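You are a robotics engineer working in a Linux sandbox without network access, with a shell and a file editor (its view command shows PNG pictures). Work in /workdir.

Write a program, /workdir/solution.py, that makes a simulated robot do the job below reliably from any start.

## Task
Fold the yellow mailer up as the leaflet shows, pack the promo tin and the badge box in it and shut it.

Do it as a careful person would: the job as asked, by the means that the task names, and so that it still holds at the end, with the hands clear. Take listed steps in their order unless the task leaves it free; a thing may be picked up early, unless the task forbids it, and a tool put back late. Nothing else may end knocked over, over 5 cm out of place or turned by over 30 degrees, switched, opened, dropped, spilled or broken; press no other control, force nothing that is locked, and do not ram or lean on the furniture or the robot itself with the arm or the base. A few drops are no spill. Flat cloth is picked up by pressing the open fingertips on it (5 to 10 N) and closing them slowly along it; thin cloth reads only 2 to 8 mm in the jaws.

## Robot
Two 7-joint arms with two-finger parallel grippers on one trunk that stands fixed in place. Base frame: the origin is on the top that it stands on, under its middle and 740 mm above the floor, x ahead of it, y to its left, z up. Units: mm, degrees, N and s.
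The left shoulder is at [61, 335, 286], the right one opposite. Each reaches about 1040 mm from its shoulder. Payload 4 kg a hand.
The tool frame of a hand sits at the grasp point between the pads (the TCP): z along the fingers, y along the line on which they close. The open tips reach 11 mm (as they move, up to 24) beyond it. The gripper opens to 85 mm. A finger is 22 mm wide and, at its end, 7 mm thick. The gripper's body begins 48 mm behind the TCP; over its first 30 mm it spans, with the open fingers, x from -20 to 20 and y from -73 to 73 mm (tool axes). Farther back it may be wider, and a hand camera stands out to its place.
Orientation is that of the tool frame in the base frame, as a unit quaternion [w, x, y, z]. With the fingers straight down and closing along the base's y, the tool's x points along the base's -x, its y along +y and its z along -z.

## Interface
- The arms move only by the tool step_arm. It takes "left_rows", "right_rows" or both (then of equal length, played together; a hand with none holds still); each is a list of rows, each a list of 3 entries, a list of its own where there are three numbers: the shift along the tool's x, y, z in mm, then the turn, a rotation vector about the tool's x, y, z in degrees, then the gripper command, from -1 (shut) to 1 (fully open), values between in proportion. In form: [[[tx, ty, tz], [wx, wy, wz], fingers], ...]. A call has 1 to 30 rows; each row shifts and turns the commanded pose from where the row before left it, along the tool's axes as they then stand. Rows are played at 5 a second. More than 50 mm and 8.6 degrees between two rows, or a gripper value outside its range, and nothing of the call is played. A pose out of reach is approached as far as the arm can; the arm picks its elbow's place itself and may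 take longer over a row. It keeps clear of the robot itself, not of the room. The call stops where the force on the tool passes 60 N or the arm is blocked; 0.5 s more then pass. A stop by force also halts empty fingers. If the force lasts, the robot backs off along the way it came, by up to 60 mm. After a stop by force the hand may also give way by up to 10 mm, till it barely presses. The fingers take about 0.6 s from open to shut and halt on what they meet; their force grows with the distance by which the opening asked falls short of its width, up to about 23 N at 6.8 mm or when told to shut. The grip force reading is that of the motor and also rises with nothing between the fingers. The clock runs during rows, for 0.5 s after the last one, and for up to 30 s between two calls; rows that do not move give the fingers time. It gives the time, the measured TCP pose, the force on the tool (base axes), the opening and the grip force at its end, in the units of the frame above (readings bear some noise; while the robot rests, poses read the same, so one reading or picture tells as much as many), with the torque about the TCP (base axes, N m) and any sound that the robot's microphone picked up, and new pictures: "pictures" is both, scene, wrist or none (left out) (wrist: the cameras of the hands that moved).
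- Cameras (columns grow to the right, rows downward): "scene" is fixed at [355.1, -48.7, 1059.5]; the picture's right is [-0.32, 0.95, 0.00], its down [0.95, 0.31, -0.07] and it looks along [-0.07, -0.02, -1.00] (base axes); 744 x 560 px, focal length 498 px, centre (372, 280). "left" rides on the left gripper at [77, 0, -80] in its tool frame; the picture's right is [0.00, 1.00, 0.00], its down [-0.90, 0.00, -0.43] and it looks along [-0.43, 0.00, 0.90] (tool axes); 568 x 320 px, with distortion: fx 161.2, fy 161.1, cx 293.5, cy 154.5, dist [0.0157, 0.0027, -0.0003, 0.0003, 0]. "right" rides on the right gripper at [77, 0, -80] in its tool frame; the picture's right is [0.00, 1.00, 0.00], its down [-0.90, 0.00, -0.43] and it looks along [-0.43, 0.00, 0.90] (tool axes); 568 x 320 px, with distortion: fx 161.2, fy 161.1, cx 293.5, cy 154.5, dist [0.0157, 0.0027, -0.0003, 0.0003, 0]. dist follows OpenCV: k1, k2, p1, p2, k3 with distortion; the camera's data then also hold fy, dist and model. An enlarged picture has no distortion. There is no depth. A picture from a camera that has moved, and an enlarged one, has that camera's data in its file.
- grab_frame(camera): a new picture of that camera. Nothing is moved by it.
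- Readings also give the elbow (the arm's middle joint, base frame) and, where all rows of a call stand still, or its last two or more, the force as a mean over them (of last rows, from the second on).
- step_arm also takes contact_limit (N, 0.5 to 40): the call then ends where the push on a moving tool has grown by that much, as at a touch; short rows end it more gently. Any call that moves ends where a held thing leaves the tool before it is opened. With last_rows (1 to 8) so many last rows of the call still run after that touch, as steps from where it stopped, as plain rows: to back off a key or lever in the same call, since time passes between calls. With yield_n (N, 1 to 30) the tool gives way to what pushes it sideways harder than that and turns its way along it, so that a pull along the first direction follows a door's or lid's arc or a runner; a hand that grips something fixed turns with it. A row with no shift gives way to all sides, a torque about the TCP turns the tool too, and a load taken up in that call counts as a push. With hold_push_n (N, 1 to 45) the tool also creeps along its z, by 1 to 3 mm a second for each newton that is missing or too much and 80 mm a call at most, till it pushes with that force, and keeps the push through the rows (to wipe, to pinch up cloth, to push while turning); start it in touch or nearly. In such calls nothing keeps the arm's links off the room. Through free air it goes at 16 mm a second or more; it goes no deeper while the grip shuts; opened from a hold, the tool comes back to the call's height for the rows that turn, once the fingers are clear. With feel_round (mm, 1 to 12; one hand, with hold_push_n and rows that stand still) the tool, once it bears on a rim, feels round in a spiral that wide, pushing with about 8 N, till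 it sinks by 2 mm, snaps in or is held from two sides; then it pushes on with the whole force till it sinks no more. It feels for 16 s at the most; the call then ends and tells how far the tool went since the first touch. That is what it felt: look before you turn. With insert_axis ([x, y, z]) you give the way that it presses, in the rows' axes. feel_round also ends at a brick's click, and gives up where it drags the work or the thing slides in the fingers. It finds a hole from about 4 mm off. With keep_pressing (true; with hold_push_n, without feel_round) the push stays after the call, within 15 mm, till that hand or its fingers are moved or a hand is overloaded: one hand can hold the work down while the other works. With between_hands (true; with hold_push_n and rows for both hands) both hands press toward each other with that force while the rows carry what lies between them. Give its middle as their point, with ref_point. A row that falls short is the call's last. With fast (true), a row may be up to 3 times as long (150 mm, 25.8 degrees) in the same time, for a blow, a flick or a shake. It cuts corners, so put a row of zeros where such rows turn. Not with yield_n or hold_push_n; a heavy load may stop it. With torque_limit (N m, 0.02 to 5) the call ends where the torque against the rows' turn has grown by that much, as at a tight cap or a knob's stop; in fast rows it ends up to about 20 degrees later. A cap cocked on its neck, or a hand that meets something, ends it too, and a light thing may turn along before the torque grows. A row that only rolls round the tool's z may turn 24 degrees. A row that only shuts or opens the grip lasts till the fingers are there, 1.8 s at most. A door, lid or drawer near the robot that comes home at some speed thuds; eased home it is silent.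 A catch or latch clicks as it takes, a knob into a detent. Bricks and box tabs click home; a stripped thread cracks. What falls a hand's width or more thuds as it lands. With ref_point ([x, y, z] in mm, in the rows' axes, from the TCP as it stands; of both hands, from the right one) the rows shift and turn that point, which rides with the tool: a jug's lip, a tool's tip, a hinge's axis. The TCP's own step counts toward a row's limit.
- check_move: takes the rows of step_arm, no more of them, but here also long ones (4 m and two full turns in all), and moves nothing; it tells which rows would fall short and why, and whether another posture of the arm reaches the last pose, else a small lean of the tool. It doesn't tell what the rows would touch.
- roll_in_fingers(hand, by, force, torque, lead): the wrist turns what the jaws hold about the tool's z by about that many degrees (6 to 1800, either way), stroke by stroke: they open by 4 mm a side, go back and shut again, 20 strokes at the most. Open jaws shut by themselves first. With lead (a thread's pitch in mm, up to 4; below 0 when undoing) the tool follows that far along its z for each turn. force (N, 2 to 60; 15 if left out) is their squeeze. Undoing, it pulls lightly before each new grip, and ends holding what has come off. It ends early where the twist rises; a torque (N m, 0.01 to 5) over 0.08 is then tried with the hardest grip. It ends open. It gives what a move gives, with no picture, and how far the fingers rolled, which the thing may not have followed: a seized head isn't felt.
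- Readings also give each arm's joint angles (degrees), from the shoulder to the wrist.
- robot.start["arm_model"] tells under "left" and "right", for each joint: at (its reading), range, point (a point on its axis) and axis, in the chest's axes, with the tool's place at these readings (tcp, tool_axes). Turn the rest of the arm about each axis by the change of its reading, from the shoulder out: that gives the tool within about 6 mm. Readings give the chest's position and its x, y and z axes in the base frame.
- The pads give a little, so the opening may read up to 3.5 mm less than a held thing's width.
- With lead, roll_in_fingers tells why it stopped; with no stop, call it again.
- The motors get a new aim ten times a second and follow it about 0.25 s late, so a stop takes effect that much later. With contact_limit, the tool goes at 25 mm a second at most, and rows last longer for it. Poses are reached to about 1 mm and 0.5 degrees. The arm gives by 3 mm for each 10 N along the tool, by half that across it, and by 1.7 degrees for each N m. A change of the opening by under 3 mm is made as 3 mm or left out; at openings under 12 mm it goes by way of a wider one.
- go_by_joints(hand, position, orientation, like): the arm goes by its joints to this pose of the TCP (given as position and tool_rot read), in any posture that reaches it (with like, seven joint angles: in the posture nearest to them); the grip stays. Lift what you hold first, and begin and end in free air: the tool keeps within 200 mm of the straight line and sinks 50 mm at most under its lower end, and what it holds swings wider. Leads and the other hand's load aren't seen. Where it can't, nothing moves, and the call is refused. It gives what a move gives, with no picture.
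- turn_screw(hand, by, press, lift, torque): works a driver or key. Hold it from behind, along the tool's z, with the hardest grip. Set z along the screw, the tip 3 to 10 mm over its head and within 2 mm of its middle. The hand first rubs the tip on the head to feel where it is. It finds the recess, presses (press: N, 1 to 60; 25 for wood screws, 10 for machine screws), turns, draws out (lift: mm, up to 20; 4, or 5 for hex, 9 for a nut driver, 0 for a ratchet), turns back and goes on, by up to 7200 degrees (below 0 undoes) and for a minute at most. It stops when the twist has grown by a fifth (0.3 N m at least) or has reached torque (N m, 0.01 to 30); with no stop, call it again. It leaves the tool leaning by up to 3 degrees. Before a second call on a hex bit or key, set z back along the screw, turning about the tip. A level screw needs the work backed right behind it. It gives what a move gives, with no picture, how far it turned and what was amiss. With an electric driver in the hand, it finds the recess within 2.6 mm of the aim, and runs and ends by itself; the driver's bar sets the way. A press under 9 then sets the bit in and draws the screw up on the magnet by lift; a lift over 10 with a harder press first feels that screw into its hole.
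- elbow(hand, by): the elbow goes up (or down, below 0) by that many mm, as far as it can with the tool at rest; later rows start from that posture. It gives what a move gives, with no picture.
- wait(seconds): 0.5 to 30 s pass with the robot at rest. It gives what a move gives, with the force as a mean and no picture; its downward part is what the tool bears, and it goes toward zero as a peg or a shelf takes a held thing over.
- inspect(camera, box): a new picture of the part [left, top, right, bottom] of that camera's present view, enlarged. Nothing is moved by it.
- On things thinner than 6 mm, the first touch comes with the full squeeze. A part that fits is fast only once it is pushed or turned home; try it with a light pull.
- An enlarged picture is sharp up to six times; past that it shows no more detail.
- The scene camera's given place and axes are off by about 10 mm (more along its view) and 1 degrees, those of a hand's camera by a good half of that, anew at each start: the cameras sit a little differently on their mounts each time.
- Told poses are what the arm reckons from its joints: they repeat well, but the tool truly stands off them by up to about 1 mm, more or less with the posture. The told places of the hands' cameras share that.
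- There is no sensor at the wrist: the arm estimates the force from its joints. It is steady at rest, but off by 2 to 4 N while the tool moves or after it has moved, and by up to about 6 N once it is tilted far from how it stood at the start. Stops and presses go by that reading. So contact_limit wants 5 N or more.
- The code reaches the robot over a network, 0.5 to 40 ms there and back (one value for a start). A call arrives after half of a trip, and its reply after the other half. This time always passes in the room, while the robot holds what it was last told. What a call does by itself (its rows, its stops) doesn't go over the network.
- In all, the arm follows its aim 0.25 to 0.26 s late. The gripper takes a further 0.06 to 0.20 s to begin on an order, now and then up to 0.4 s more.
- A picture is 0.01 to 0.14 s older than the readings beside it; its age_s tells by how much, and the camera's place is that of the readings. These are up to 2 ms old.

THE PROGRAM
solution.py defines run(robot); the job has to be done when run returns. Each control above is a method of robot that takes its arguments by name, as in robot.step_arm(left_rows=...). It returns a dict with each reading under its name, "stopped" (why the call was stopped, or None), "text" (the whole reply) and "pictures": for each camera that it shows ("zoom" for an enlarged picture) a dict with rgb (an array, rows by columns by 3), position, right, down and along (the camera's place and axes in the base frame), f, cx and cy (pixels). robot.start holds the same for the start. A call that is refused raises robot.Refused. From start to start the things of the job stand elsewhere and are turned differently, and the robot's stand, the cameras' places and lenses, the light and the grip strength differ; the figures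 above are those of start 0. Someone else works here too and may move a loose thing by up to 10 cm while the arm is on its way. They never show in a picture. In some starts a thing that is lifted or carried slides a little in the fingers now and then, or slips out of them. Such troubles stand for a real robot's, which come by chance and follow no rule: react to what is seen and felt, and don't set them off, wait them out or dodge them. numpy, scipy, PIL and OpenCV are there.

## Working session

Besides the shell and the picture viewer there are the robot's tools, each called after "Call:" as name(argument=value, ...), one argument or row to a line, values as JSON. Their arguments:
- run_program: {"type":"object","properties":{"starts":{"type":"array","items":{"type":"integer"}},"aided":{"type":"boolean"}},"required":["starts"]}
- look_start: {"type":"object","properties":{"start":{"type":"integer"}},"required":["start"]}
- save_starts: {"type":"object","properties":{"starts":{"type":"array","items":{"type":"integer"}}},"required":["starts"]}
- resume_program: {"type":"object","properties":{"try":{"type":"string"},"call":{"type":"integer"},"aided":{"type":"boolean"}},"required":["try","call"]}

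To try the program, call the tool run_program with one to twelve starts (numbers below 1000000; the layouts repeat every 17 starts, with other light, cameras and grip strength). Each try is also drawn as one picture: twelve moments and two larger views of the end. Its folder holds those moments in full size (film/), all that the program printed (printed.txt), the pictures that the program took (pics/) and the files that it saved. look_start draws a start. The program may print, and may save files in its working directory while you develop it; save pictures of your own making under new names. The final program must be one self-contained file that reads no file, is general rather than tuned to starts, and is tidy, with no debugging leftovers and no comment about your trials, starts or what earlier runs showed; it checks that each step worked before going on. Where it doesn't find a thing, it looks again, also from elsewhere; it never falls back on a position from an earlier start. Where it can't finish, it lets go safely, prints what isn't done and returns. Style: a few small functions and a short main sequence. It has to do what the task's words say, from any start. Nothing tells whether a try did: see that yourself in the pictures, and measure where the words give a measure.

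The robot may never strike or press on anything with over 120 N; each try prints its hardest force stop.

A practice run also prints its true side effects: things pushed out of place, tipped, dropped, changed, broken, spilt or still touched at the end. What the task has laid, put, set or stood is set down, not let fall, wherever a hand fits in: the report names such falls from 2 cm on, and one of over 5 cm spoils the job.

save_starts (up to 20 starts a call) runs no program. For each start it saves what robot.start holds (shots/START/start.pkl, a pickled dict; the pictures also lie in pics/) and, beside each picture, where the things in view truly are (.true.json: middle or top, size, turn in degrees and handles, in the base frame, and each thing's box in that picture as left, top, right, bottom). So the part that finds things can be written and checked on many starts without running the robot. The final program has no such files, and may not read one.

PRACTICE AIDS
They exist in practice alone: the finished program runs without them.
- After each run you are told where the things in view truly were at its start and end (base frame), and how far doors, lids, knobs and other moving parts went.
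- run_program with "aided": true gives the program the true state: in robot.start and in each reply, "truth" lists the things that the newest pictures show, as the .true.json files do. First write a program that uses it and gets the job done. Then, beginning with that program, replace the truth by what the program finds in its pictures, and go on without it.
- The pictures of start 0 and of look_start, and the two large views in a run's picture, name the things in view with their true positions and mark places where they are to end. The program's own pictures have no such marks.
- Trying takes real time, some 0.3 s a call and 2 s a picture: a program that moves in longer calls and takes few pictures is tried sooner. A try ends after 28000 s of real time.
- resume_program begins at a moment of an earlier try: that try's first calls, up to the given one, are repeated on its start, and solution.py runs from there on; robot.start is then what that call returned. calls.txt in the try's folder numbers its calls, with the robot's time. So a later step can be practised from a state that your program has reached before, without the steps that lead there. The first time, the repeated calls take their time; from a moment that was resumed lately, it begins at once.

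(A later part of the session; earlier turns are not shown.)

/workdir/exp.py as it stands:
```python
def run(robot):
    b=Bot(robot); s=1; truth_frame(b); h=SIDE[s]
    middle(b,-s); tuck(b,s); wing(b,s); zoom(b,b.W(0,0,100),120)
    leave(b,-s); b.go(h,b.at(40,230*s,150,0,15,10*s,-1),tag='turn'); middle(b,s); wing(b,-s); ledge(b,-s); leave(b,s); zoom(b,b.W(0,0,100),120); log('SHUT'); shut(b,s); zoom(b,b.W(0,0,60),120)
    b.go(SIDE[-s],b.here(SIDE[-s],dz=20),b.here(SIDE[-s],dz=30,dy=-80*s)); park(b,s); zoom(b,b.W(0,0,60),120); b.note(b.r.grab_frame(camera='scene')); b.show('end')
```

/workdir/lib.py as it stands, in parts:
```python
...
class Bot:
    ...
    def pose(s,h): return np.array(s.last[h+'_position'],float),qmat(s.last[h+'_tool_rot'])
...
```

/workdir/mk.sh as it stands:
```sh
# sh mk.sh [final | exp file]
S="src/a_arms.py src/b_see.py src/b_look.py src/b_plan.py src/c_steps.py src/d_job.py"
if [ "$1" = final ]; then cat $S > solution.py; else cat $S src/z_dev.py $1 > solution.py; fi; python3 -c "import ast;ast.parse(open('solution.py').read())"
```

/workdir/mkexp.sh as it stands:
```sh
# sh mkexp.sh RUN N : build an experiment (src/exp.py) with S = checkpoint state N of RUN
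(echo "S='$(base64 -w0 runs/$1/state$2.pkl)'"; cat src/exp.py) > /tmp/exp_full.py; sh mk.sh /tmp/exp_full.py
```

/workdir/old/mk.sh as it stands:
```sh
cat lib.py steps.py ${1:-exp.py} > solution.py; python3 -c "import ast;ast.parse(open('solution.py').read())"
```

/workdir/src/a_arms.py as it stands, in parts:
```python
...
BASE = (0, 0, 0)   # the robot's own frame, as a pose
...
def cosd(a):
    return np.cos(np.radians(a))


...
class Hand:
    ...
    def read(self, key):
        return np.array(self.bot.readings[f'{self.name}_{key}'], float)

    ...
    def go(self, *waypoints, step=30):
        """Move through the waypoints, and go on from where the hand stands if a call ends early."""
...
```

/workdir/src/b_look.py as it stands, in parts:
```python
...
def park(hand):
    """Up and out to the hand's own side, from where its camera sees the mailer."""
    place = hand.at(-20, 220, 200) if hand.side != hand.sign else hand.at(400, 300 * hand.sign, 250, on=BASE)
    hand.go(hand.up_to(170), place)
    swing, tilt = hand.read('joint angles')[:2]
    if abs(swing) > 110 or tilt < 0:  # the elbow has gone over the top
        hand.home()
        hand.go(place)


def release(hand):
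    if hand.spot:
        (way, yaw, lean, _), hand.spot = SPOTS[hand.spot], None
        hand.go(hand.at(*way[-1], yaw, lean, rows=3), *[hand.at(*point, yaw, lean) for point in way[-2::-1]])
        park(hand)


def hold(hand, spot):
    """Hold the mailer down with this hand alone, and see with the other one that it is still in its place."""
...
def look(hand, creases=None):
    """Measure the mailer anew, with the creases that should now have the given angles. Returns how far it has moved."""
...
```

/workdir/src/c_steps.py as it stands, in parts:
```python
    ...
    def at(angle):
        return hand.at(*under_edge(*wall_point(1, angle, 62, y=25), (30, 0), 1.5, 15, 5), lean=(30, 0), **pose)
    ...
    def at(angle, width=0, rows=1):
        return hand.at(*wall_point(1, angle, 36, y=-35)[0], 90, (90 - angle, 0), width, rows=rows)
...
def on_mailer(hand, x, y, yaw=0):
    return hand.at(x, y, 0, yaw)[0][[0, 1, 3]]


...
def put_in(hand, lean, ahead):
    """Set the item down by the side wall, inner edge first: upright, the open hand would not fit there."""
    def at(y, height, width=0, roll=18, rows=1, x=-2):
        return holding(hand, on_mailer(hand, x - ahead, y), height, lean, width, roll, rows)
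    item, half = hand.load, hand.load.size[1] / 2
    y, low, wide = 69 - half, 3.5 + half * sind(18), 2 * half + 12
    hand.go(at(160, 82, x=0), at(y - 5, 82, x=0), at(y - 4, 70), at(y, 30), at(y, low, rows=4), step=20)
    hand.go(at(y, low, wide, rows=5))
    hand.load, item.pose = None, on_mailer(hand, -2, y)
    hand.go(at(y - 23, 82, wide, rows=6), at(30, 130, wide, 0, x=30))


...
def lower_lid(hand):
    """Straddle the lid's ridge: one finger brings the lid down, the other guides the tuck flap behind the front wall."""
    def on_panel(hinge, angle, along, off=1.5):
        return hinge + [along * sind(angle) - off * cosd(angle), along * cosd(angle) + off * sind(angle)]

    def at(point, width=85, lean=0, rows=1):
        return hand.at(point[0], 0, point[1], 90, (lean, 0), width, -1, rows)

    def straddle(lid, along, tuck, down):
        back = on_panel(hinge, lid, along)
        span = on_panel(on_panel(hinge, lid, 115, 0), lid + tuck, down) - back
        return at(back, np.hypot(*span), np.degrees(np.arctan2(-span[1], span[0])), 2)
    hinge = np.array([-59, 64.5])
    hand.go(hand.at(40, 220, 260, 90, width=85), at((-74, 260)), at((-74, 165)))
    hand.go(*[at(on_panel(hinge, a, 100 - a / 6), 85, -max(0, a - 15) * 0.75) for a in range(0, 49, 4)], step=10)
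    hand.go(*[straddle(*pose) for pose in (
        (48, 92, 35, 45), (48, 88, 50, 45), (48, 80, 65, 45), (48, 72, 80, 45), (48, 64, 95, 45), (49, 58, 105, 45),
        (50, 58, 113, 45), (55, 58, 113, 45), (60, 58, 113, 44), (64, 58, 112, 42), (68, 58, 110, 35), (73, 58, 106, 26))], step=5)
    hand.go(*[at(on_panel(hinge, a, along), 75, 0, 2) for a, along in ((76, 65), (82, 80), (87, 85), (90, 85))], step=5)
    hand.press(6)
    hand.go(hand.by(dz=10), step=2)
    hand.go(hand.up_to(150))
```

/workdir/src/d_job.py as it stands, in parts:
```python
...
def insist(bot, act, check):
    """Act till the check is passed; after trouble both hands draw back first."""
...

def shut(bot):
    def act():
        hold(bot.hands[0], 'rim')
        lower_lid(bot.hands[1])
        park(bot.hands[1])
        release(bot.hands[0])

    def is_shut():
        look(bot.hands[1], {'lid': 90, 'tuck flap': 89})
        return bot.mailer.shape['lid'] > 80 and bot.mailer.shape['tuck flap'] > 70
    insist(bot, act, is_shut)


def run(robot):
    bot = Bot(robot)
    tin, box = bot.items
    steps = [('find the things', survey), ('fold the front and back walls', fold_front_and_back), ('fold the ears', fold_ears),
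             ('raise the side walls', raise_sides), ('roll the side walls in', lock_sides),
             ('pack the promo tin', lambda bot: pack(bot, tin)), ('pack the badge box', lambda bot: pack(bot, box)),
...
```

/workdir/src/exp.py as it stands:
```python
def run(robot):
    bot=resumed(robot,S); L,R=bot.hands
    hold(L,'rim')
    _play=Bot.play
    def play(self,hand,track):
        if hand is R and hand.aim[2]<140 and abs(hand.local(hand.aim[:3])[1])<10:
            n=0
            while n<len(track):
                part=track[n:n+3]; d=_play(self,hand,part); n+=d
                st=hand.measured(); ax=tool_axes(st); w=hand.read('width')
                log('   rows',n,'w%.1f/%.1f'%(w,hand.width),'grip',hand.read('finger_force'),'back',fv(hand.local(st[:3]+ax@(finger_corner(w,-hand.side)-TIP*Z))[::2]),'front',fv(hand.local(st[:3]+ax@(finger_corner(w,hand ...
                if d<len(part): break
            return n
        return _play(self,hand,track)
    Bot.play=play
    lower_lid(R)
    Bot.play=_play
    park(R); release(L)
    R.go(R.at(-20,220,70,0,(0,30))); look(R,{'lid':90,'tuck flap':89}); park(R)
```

```bash
cd /workdir && cp -r src old/v055 && python3 - <<'P'
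import re
p='src/c_steps.py'; s=open(p).read()
old=s[s.index("    def straddle(lid, along, tuck, down):"):s.index("    hinge = np.array([-59, 64.5])")]
new='''    def straddle(lid, tuck, down, width):
        """The front pad `down` mm from the ridge on the flap, the back one on the lid."""
        front = on_panel(on_panel(hinge, lid, 115, 0), lid + tuck, down)
        slant = np.degrees(np.arcsin((front - on_panel(hinge, lid, 0)) @ [cosd(lid), -sind(lid)] / width))
        return at(on_panel(front, lid + slant, -width, 0), width, lid + slant - 90, 2)
'''
s=s.replace(old,new)
old=s[s.index("        (48, 92, 35, 45), (48, 88, 50, 45)"):s.index("    hand.go(*[at(on_panel(hinge, a, along), 75")]
new='''        (48, 35, 45, 66), (48, 50, 45, 66), (48, 65, 45, 66), (48, 80, 45, 66), (48, 95, 45, 66), (49, 106, 45, 61),
        (50, 116, 45, 56), (55, 117, 45, 56), (60, 117, 44, 56), (64, 116, 42, 56), (68, 113, 35, 56),
        (73, 108, 26, 56))], step=5)
'''
s=s.replace(old,new)
s=s.replace("roll=18, rows=1, x=-2):","roll=18, rows=1, x=-3.5):").replace("on_mailer(hand, -2, y)","on_mailer(hand, -3.5, y)")
open(p,'w').write(s)
p='src/b_look.py'; s=open(p).read()
s=s.replace('''    place = hand.at(-20, 220, 200) if hand.side != hand.sign else hand.at(400, 300 * hand.sign, 250, on=BASE)
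''','''    place = hand.at(-20, 220, 200)
    if hand.side == hand.sign:  # the blank is not turned yet
        place = hand.at(370, hand.bot.mailer.pose[1] + 280 * hand.sign, 190, on=BASE)
''')
open(p,'w').write(s)
p='src/d_job.py'; s=open(p).read()
old=s[s.index("def shut(bot):"):s.index("def run(robot):")]
new='''def shut(bot):
    left, right = bot.hands

    def act():
        hold(left, 'rim')
        lower_lid(right)
        park(right)
        release(left)

    def is_shut():
        right.go(right.at(-20, 220, 70, -15, (0, 35)))
        look(right, {'lid': 90, 'tuck flap': 89})
        park(right)
        return bot.mailer.shape['lid'] > 82 and bot.mailer.shape['tuck flap'] > 70
    insist(bot, act, is_shut)


'''
s=s.replace(old,new)
open(p,'w').write(s)
P
cat > /tmp/t.py <<'P'
import numpy as np
sind=lambda a:np.sin(np.radians(a)); cosd=lambda a:np.cos(np.radians(a))
def on_panel(hinge, angle, along, off=1.5):
    return hinge + [along * sind(angle) - off * cosd(angle), along * cosd(angle) + off * sind(angle)]
hinge=np.array([-59,64.5])
for lid,along,tuck,down in ((48, 92, 35, 45), (48, 88, 50, 45), (48, 80, 65, 45), (48, 72, 80, 45), (48, 64, 95, 45), (49, 58, 105, 45),(50, 58, 113, 45), (55, 58, 113, 45), (60, 58, 113, 44), (64, 58, 112, 42), (68, 58, 110, 35), (73, 58, 106, 26)):
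    back = on_panel(hinge, lid, along); span = on_panel(on_panel(hinge, lid, 115, 0), lid + tuck, down) - back
    print(back.round(1),(back+span).round(1),np.hypot(*span).round(1),np.degrees(np.arctan2(-span[1], span[0])).round(1))
print()
for lid,tuck,down,width in ((48, 35, 45, 66), (48, 50, 45, 66), (48, 65, 45, 66), (48, 80, 45, 66), (48, 95, 45, 66), (49, 106, 45, 61),(50, 116, 45, 56), (55, 117, 45, 56), (60, 117, 44, 56), (64, 116, 42, 56), (68, 113, 35, 56),(73, 108, 26, 56)):
    front = on_panel(on_panel(hinge, lid, 115, 0), lid + tuck, down)
    slant = np.degrees(np.arcsin((front - on_panel(hinge, lid, 0)) @ [cosd(lid), -sind(lid)] / width))
    back=on_panel(front, lid + slant, -width, 0)
    print(back.round(1),front.round(1),width,round(lid+slant-90,1), 'along',((back-hinge)@[sind(lid),cosd(lid)]).round(1),'off',((back-hinge)@[-cosd(lid),sind(lid)]).round(1))
P
python3 /tmp/t.py
sed -i 's/    R.go(R.at(-20,220,70,0,(0,30)))/    R.go(R.at(-20,220,70,-15,(0,35)))/' src/exp.py; sh mkexp.sh 055_start43 334
```

```text
[  8.4 127.2] [ 70.9 148.4] 66.1 -18.8
[  5.4 124.5] [ 71.2 136.7] 67.0 -10.5
[ -0.6 119.1] [ 68.5 125.2] 69.3 -5.1
[ -6.5 113.8] [ 62.8 114.9] 69.4 -0.9
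[-12.4 108.4] [ 54.7 106.4] 67.2 1.7
[-16.2 103.7] [ 48.9 100.2] 65.2 3.1
[-15.5 102.9] [43.7 95.8] 59.6 6.8
[-12.3  99. ] [46.  86.8] 59.6 11.8
[-9.5 94.8] [47.4 78.5] 59.2 16.0
[-7.5 91.3] [48.8 73.1] 59.2 17.9
[-5.8 87.6] [50.3 72.7] 58.1 14.9
[-4.  82.9] [52.9 72.2] 57.9 10.7

[  8.4 127.2] [ 70.9 148.4] 66 -18.7 along 92.1 off 1.5
[  6.2 125.3] [ 71.2 136.7] 66 -10.0 along 89.1 off 1.5
[  2.6 121.9] [ 68.5 125.2] 66 -2.9 along 84.2 off 1.5
[ -3.1 116.8] [ 62.8 114.9] 66 1.6 along 76.5 off 1.5
[-11.2 109.6] [ 54.7 106.4] 66 2.7 along 65.7 off 1.5
[-12.4 107. ] [48.2 99.8] 61 6.8 along 63.0 off 1.5
[-13.8 104.4] [41.4 95.1] 56 9.5 along 60.3 off 1.5
[-11.4  99.7] [43.  86.1] 56 14.0 along 59.2 off 1.5
[-9.  95.1] [44.4 78.1] 56 17.6 along 58.6 off 1.5
[-6.9 91.6] [45.9 72.9] 56 19.4 along 58.6 off 1.5
[-5.4 87.8] [48.5 72.6] 56 15.8 along 58.4 off 1.5
[-2.9 83.2] [52.  72.1] 56 11.5 along 59.2 off 1.5
```

Call:
resume_program(
  try="055_start43",
  call=334,
  aided=true,
)

```text
start 43: the program ran to its end; ended at 795 s after 43 calls; force stops 0; side effects: none; picture: runs/057_start43/film.png
truly, at the start (base frame, mm): yellow mailer middle [297.0, -85.0, 2.0], turned 108.0 degrees; promo tin middle [273.0, 237.0, 10.0], turned 92.0 degrees; yellow mailer inside top [293.0, -86.0, 3.0], turned 108.0 degrees; badge box middle [195.0, -328.0, 10.0], turned -4.0 degrees; yellow mailer left inner wall middle [356.0, -270.0, 2.0], turned to 0.0 degrees (shut 90.0, open 0.0); yellow mailer right front ear middle [347.0, 53.0, 2.0], turned to -0.0 degrees (shut 90.0, open 0.0); yellow mailer left wall top middle [345.0, -238.0, 2.0], turned to 0.0 degrees (shut 90.0, open 0.0); yellow mailer left front ear middle [417.0, -169.0, 2.0], turned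 to -0.0 degrees (shut 90.0, open 0.0); yellow mailer left outer wall middle [335.0, -204.0, 2.0], turned to -0.0 degrees (shut 90.0, open 0.0); yellow mailer front wall middle [383.0, -58.0, 2.0], turned to 0.0 degrees (shut 90.0, open 0.0); yellow mailer right outer wall middle [260.0, 34.0, 2.0], turned to -0.0 degrees (shut 90.0, open 0.0); yellow mailer right wall top middle [249.0, 67.0, 2.0], turned to 0.0 degrees (shut 90.0, open 0.0); yellow mailer right inner wall middle [239.0, 100.0, 2.0], turned to 0.0 degrees (shut 90.0, open 0.0); yellow mailer left back ear middle [247.0, -223.0, 2.0], turned to 0.0 degrees (shut 90.0, open 0.0); yellow mailer right back ear middle [177.0, -1.0, 2.0], turned to 0.0 degrees (shut 90.0, open 0.0); yellow mailer left lid wing middle [157.0, -240.0, 2.0], turned to 0.0 degrees (shut 90.0, open 0.0)
truly, at the end (base frame, mm): yellow mailer middle [337.0, -82.0, 2.0], turned -87.0 degrees; promo tin middle [334.0, -38.0, 13.0], turned -86.0 degrees; yellow mailer inside top [341.0, -81.0, 3.0], turned -87.0 degrees; badge box middle [339.0, -125.0, 13.0], turned 95.0 degrees; yellow mailer left wall top middle [332.0, 9.0, 64.0], turned to 93.0 degrees (shut 90.0, open 0.0); yellow mailer right wall top middle [341.0, -172.0, 64.0], turned to 92.0 degrees (shut 90.0, open 0.0); yellow mailer right outer wall middle [342.0, -175.0, 33.0], turned to 89.6 degrees (shut 90.0, open 0.0); yellow mailer left outer wall middle [332.0, 12.0, 33.0], turned to 89.6 degrees (shut 90.0, open 0.0); yellow mailer left lid wing middle [333.0, 0.0, 39.0], turned to 91.3 degrees (shut 90.0, open 0.0); yellow mailer right lid wing middle [342.0, -162.0, 39.0], turned to 93.3 degrees (shut 90.0, open 0.0); yellow mailer right back ear middle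 [374.0, -170.0, 31.0], turned to 89.5 degrees (shut 90.0, open 0.0); yellow mailer right inner wall middle [341.0, -168.0, 33.0], turned to 87.4 degrees (shut 90.0, open 0.0); yellow mailer left inner wall middle [332.0, 5.0, 33.0], turned to 86.4 degrees (shut 90.0, open 0.0); yellow mailer lid middle [337.0, -82.0, 62.0], turned to 91.1 degrees (shut 90.0, open 0.0); yellow mailer back wall middle [395.0, -78.0, 33.0], turned to 91.1 degrees (shut 90.0, open 0.0); yellow mailer tuck flap middle [280.0, -85.0, 32.0], turned to 88.5 degrees (shut 90.0, open 0.0)
truly, parts that move: yellow mailer left inner wall turns from 90 (shut) to 0 (open) degrees: 0 at the start, 0 to 86.4 on the way, 86.4 at the end; yellow mailer right front ear turns from 90 (shut) to 0 (open) degrees: -0 at the start, -0 to -0 on the way, -0 at the end; yellow mailer left wall top turns from 90 (shut) to 0 (open) degrees: 0 at the start, 0 to 93 on the way, 93 at the end; yellow mailer left front ear turns from 90 (shut) to 0 (open) degrees: -0 at the start, -0 to 89.9 on the way, 89.5 at the end; yellow mailer left outer wall turns from 90 (shut) to 0 (open) degrees: -0 at the start, -0 to 90.4 on the way, 89.6 at the end; yellow mailer front wall turns from 90 (shut) to 0 (open) degrees: 0 at the start, 0 to 90.2 on the way, 89.3 at the end; yellow mailer right outer wall turns from 90 (shut) to 0 (open) degrees: -0 at the start, -0 to 89.6 on the way, 89.6 at the end; yellow mailer right wall top turns from 90 (shut) to 0 (open) degrees: 0 at the start, 0 to 92.2 on the way, 92 at the end
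```

```bash
cd /workdir && cat runs/057_start43/log.txt | cut -c1-200
```

```text
#1 release+3 R[72.1 198.9 135.8] F[0.8 -0.2 -0.4]   fw=90 liw=86 llw=91 low=90 lwt=93 rbe=90 riw=87 rlw=93 row=90 rwt=92 tf=54 
#2 park+5 R[-20.1 218.3 202.4] F[0.0 -1.1 -0.4]   bw=89 
#3 hold+7 L[4.3 88.2 77.5] F[-2.7 0.2 -1.9]    J[-54, 113, -59, 133, -24, -1, 152]
#8 hold+8 L[4.4 87.9 76.5] F[-4.8 0.9 22.0]  bear True  J[-55, 114, -58, 131, -23, 3, 152]
== #9 shot0 mailer q0.92 err[-0.1 -0.7 0.3] llw94 rlw96 lid-3 tf42/54
#11 lower_lid+14 R[-28.5 -1.7 152.6] F[0.3 0.2 1.6] w85.1 (22)  lbe=90 lfe=90 
#12 lower_lid+15 R[55.2 -1.7 137.3] F[-2.2 -1.3 5.7] w85.1 (22)  lid=46 
   rows 3 w66.4/66.0 grip 0.4 back [11.5 130.0] front [73.7 153.4] F [-0.1 1.1 3.2] 45.6 53.4 91.2 90.2
   rows 6 w66.8/66.0 grip 0.9 back [6.8 125.9] front [72.9 135.2] F [-2.4 1.3 2.3] 45.5 53.9 91.2 90.2
   rows 9 w66.4/66.0 grip 0.3 back [0.8 118.6] front [67.2 118.9] F [-0.7 0.4 1.3] 46.3 72.8 91.2 90.2
   rows 12 w66.8/66.0 grip 1.0 back [-7.3 112.2] front [59.5 111.4] F [1.3 0.1 1.9] 45.8 86.7 91.1 90.2
   ! t751.9 stopped in row 3 (right hand): the held thing left the tool; the commanded pose is now the measured one 
   rows 14 w56.0/56.0 grip 1.7 back [-6.9 107.8] front [48.8 101.8] F [1.0 1.4 3.0] 50.0 101.3 90.9 90.2
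   rows 3 w55.6/56.0 grip 1.9 back [-12.3 103.7] front [42.6 95.0] F [4.6 -2.6 2.9] 51.4 112.7 90.9 90.2
   rows 6 w56.0/56.0 grip 2.2 back [-10.1 97.6] front [43.7 82.3] F [0.8 0.2 1.9] 55.8 114.9 90.9 90.2
   rows 9 w56.9/56.0 grip 3.1 back [-7.9 92.9] front [45.7 73.9] F [-0.3 1.6 3.9] 60.5 114.4 91.0 90.2
   rows 12 w57.2/56.0 grip 3.9 back [-4.7 87.1] front [50.8 73.3] F [2.9 -0.3 5.4] 66.5 107.9 91.2 90.2
   rows 13 w57.2/56.0 grip 4.8 back [-3.7 84.5] front [52.3 72.7] F [-1.0 0.7 5.8] 69.3 105.1 91.2 90.2
#22 lower_lid+16 R[23.3 0.3 74.0] F[-1.0 0.7 5.8] w57.2 (18)  lid=69 tf=105 
   rows 3 w75.6/75.0 grip 2.2 back [-1.6 85.2] front [73.9 81.4] F [-1.5 3.1 4.4] 69.6 103.4 - 89.6
   rows 6 w75.6/75.0 grip 1.6 back [10.9 79.9] front [86.5 79.8] F [-2.6 0.5 2.6] 77.0 100.1 - 89.6
   rows 9 w75.6/75.0 grip 1.1 back [22.8 74.5] front [98.4 74.4] F [-2.5 0.4 4.9] 82.8 96.2 - 89.6
   rows 12 w75.2/75.0 grip 1.3 back [26.4 66.5] front [101.6 66.5] F [-1.6 -0.2 3.2] 88.3 91.3 - 89.2
#26 lower_lid+20 R[64.0 0.3 57.0] F[-1.6 -0.2 3.2] w75.2 (19)  lid=88 tf=91 
   rows 2 w75.2/75.0 grip 0.8 back [26.3 65.0] front [101.5 65.0] F [-0.0 -0.1 3.5] 89.6 90.1 - 89.1
   rows 2 w75.2/75.0 grip 0.4 back [26.1 62.9] front [101.3 62.9] F [-0.1 0.3 3.6] 91.0 88.6 - 89.2
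   rows 2 w75.6/75.0 grip 1.4 back [25.7 62.4] front [101.3 62.1] F [1.2 1.9 6.3] 91.1 88.5 - 89.2
   rows 2 w75.6/75.0 grip 1.6 back [25.2 62.1] front [100.8 61.8] F [1.1 2.1 6.4] 91.1 88.5 - 89.2
   rows 2 w76.0/75.0 grip 2.4 back [24.8 61.9] front [100.8 61.3] F [1.6 3.5 8.0] 91.1 88.5 - 89.2
   rows 2 w76.3/75.0 grip 2.9 back [24.5 61.8] front [100.7 61.2] F [1.5 3.6 8.5] 91.1 88.5 - 89.2
#32 lower_lid+21 R[62.5 0.0 51.6] F[1.5 3.6 8.5] w76.3 (18) bear True lid=91 tf=88 
   rows 3 w74.9/75.0 grip 0.1 back [26.5 63.6] front [101.4 63.8] F [-0.4 -0.3 -0.4] 91.1 88.5 - 89.2
   rows 5 w74.9/75.0 grip 0.0 back [25.7 68.2] front [100.6 68.3] F [1.7 0.7 -2.9] 91.1 88.5 - 89.2
#34 lower_lid+22 R[63.2 0.0 58.8] F[1.7 0.7 -2.9] w74.9 (18)   
   rows 3 w74.9/75.0 grip 0.1 back [26.7 136.7] front [101.6 136.7] F [1.0 -1.2 -1.1] 91.1 88.5 91.1 89.2
   rows 4 w74.9/75.0 grip 0.0 back [26.3 159.0] front [101.2 159.1] F [-0.8 0.7 -1.3] 91.1 88.5 91.1 89.2
#36 lower_lid+23 R[63.8 0.2 149.6] F[-0.8 0.7 -1.3] w74.9 (18)   
#38 park+5 R[-20.0 220.2 198.5] F[1.2 0.2 0.3] (19)   J[-16, 9, -24, 115, 4, 59, 173]
#39 release+3 L[5.3 170.2 121.8] F[-3.7 1.1 -2.0]    
#40 park+5 L[-20.2 220.3 199.6] F[-0.6 -0.6 -1.0]    
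#41 run+18 R[-19.2 219.8 68.2] F[1.2 -0.6 3.3]    J[-64, 50, -55, 122, 10, 38, 176]
== #42 shot1 mailer q0.85 err[-0.6 0.1 0.3] llw94 rlw96 lid93 tf81/88
#43 park+5 R[-20.5 219.9 198.7] F[1.6 -0.2 -1.3]    
```

```bash
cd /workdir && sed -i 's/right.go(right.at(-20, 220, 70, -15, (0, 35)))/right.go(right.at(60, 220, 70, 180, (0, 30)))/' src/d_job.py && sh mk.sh
```

```text
(no output)
```

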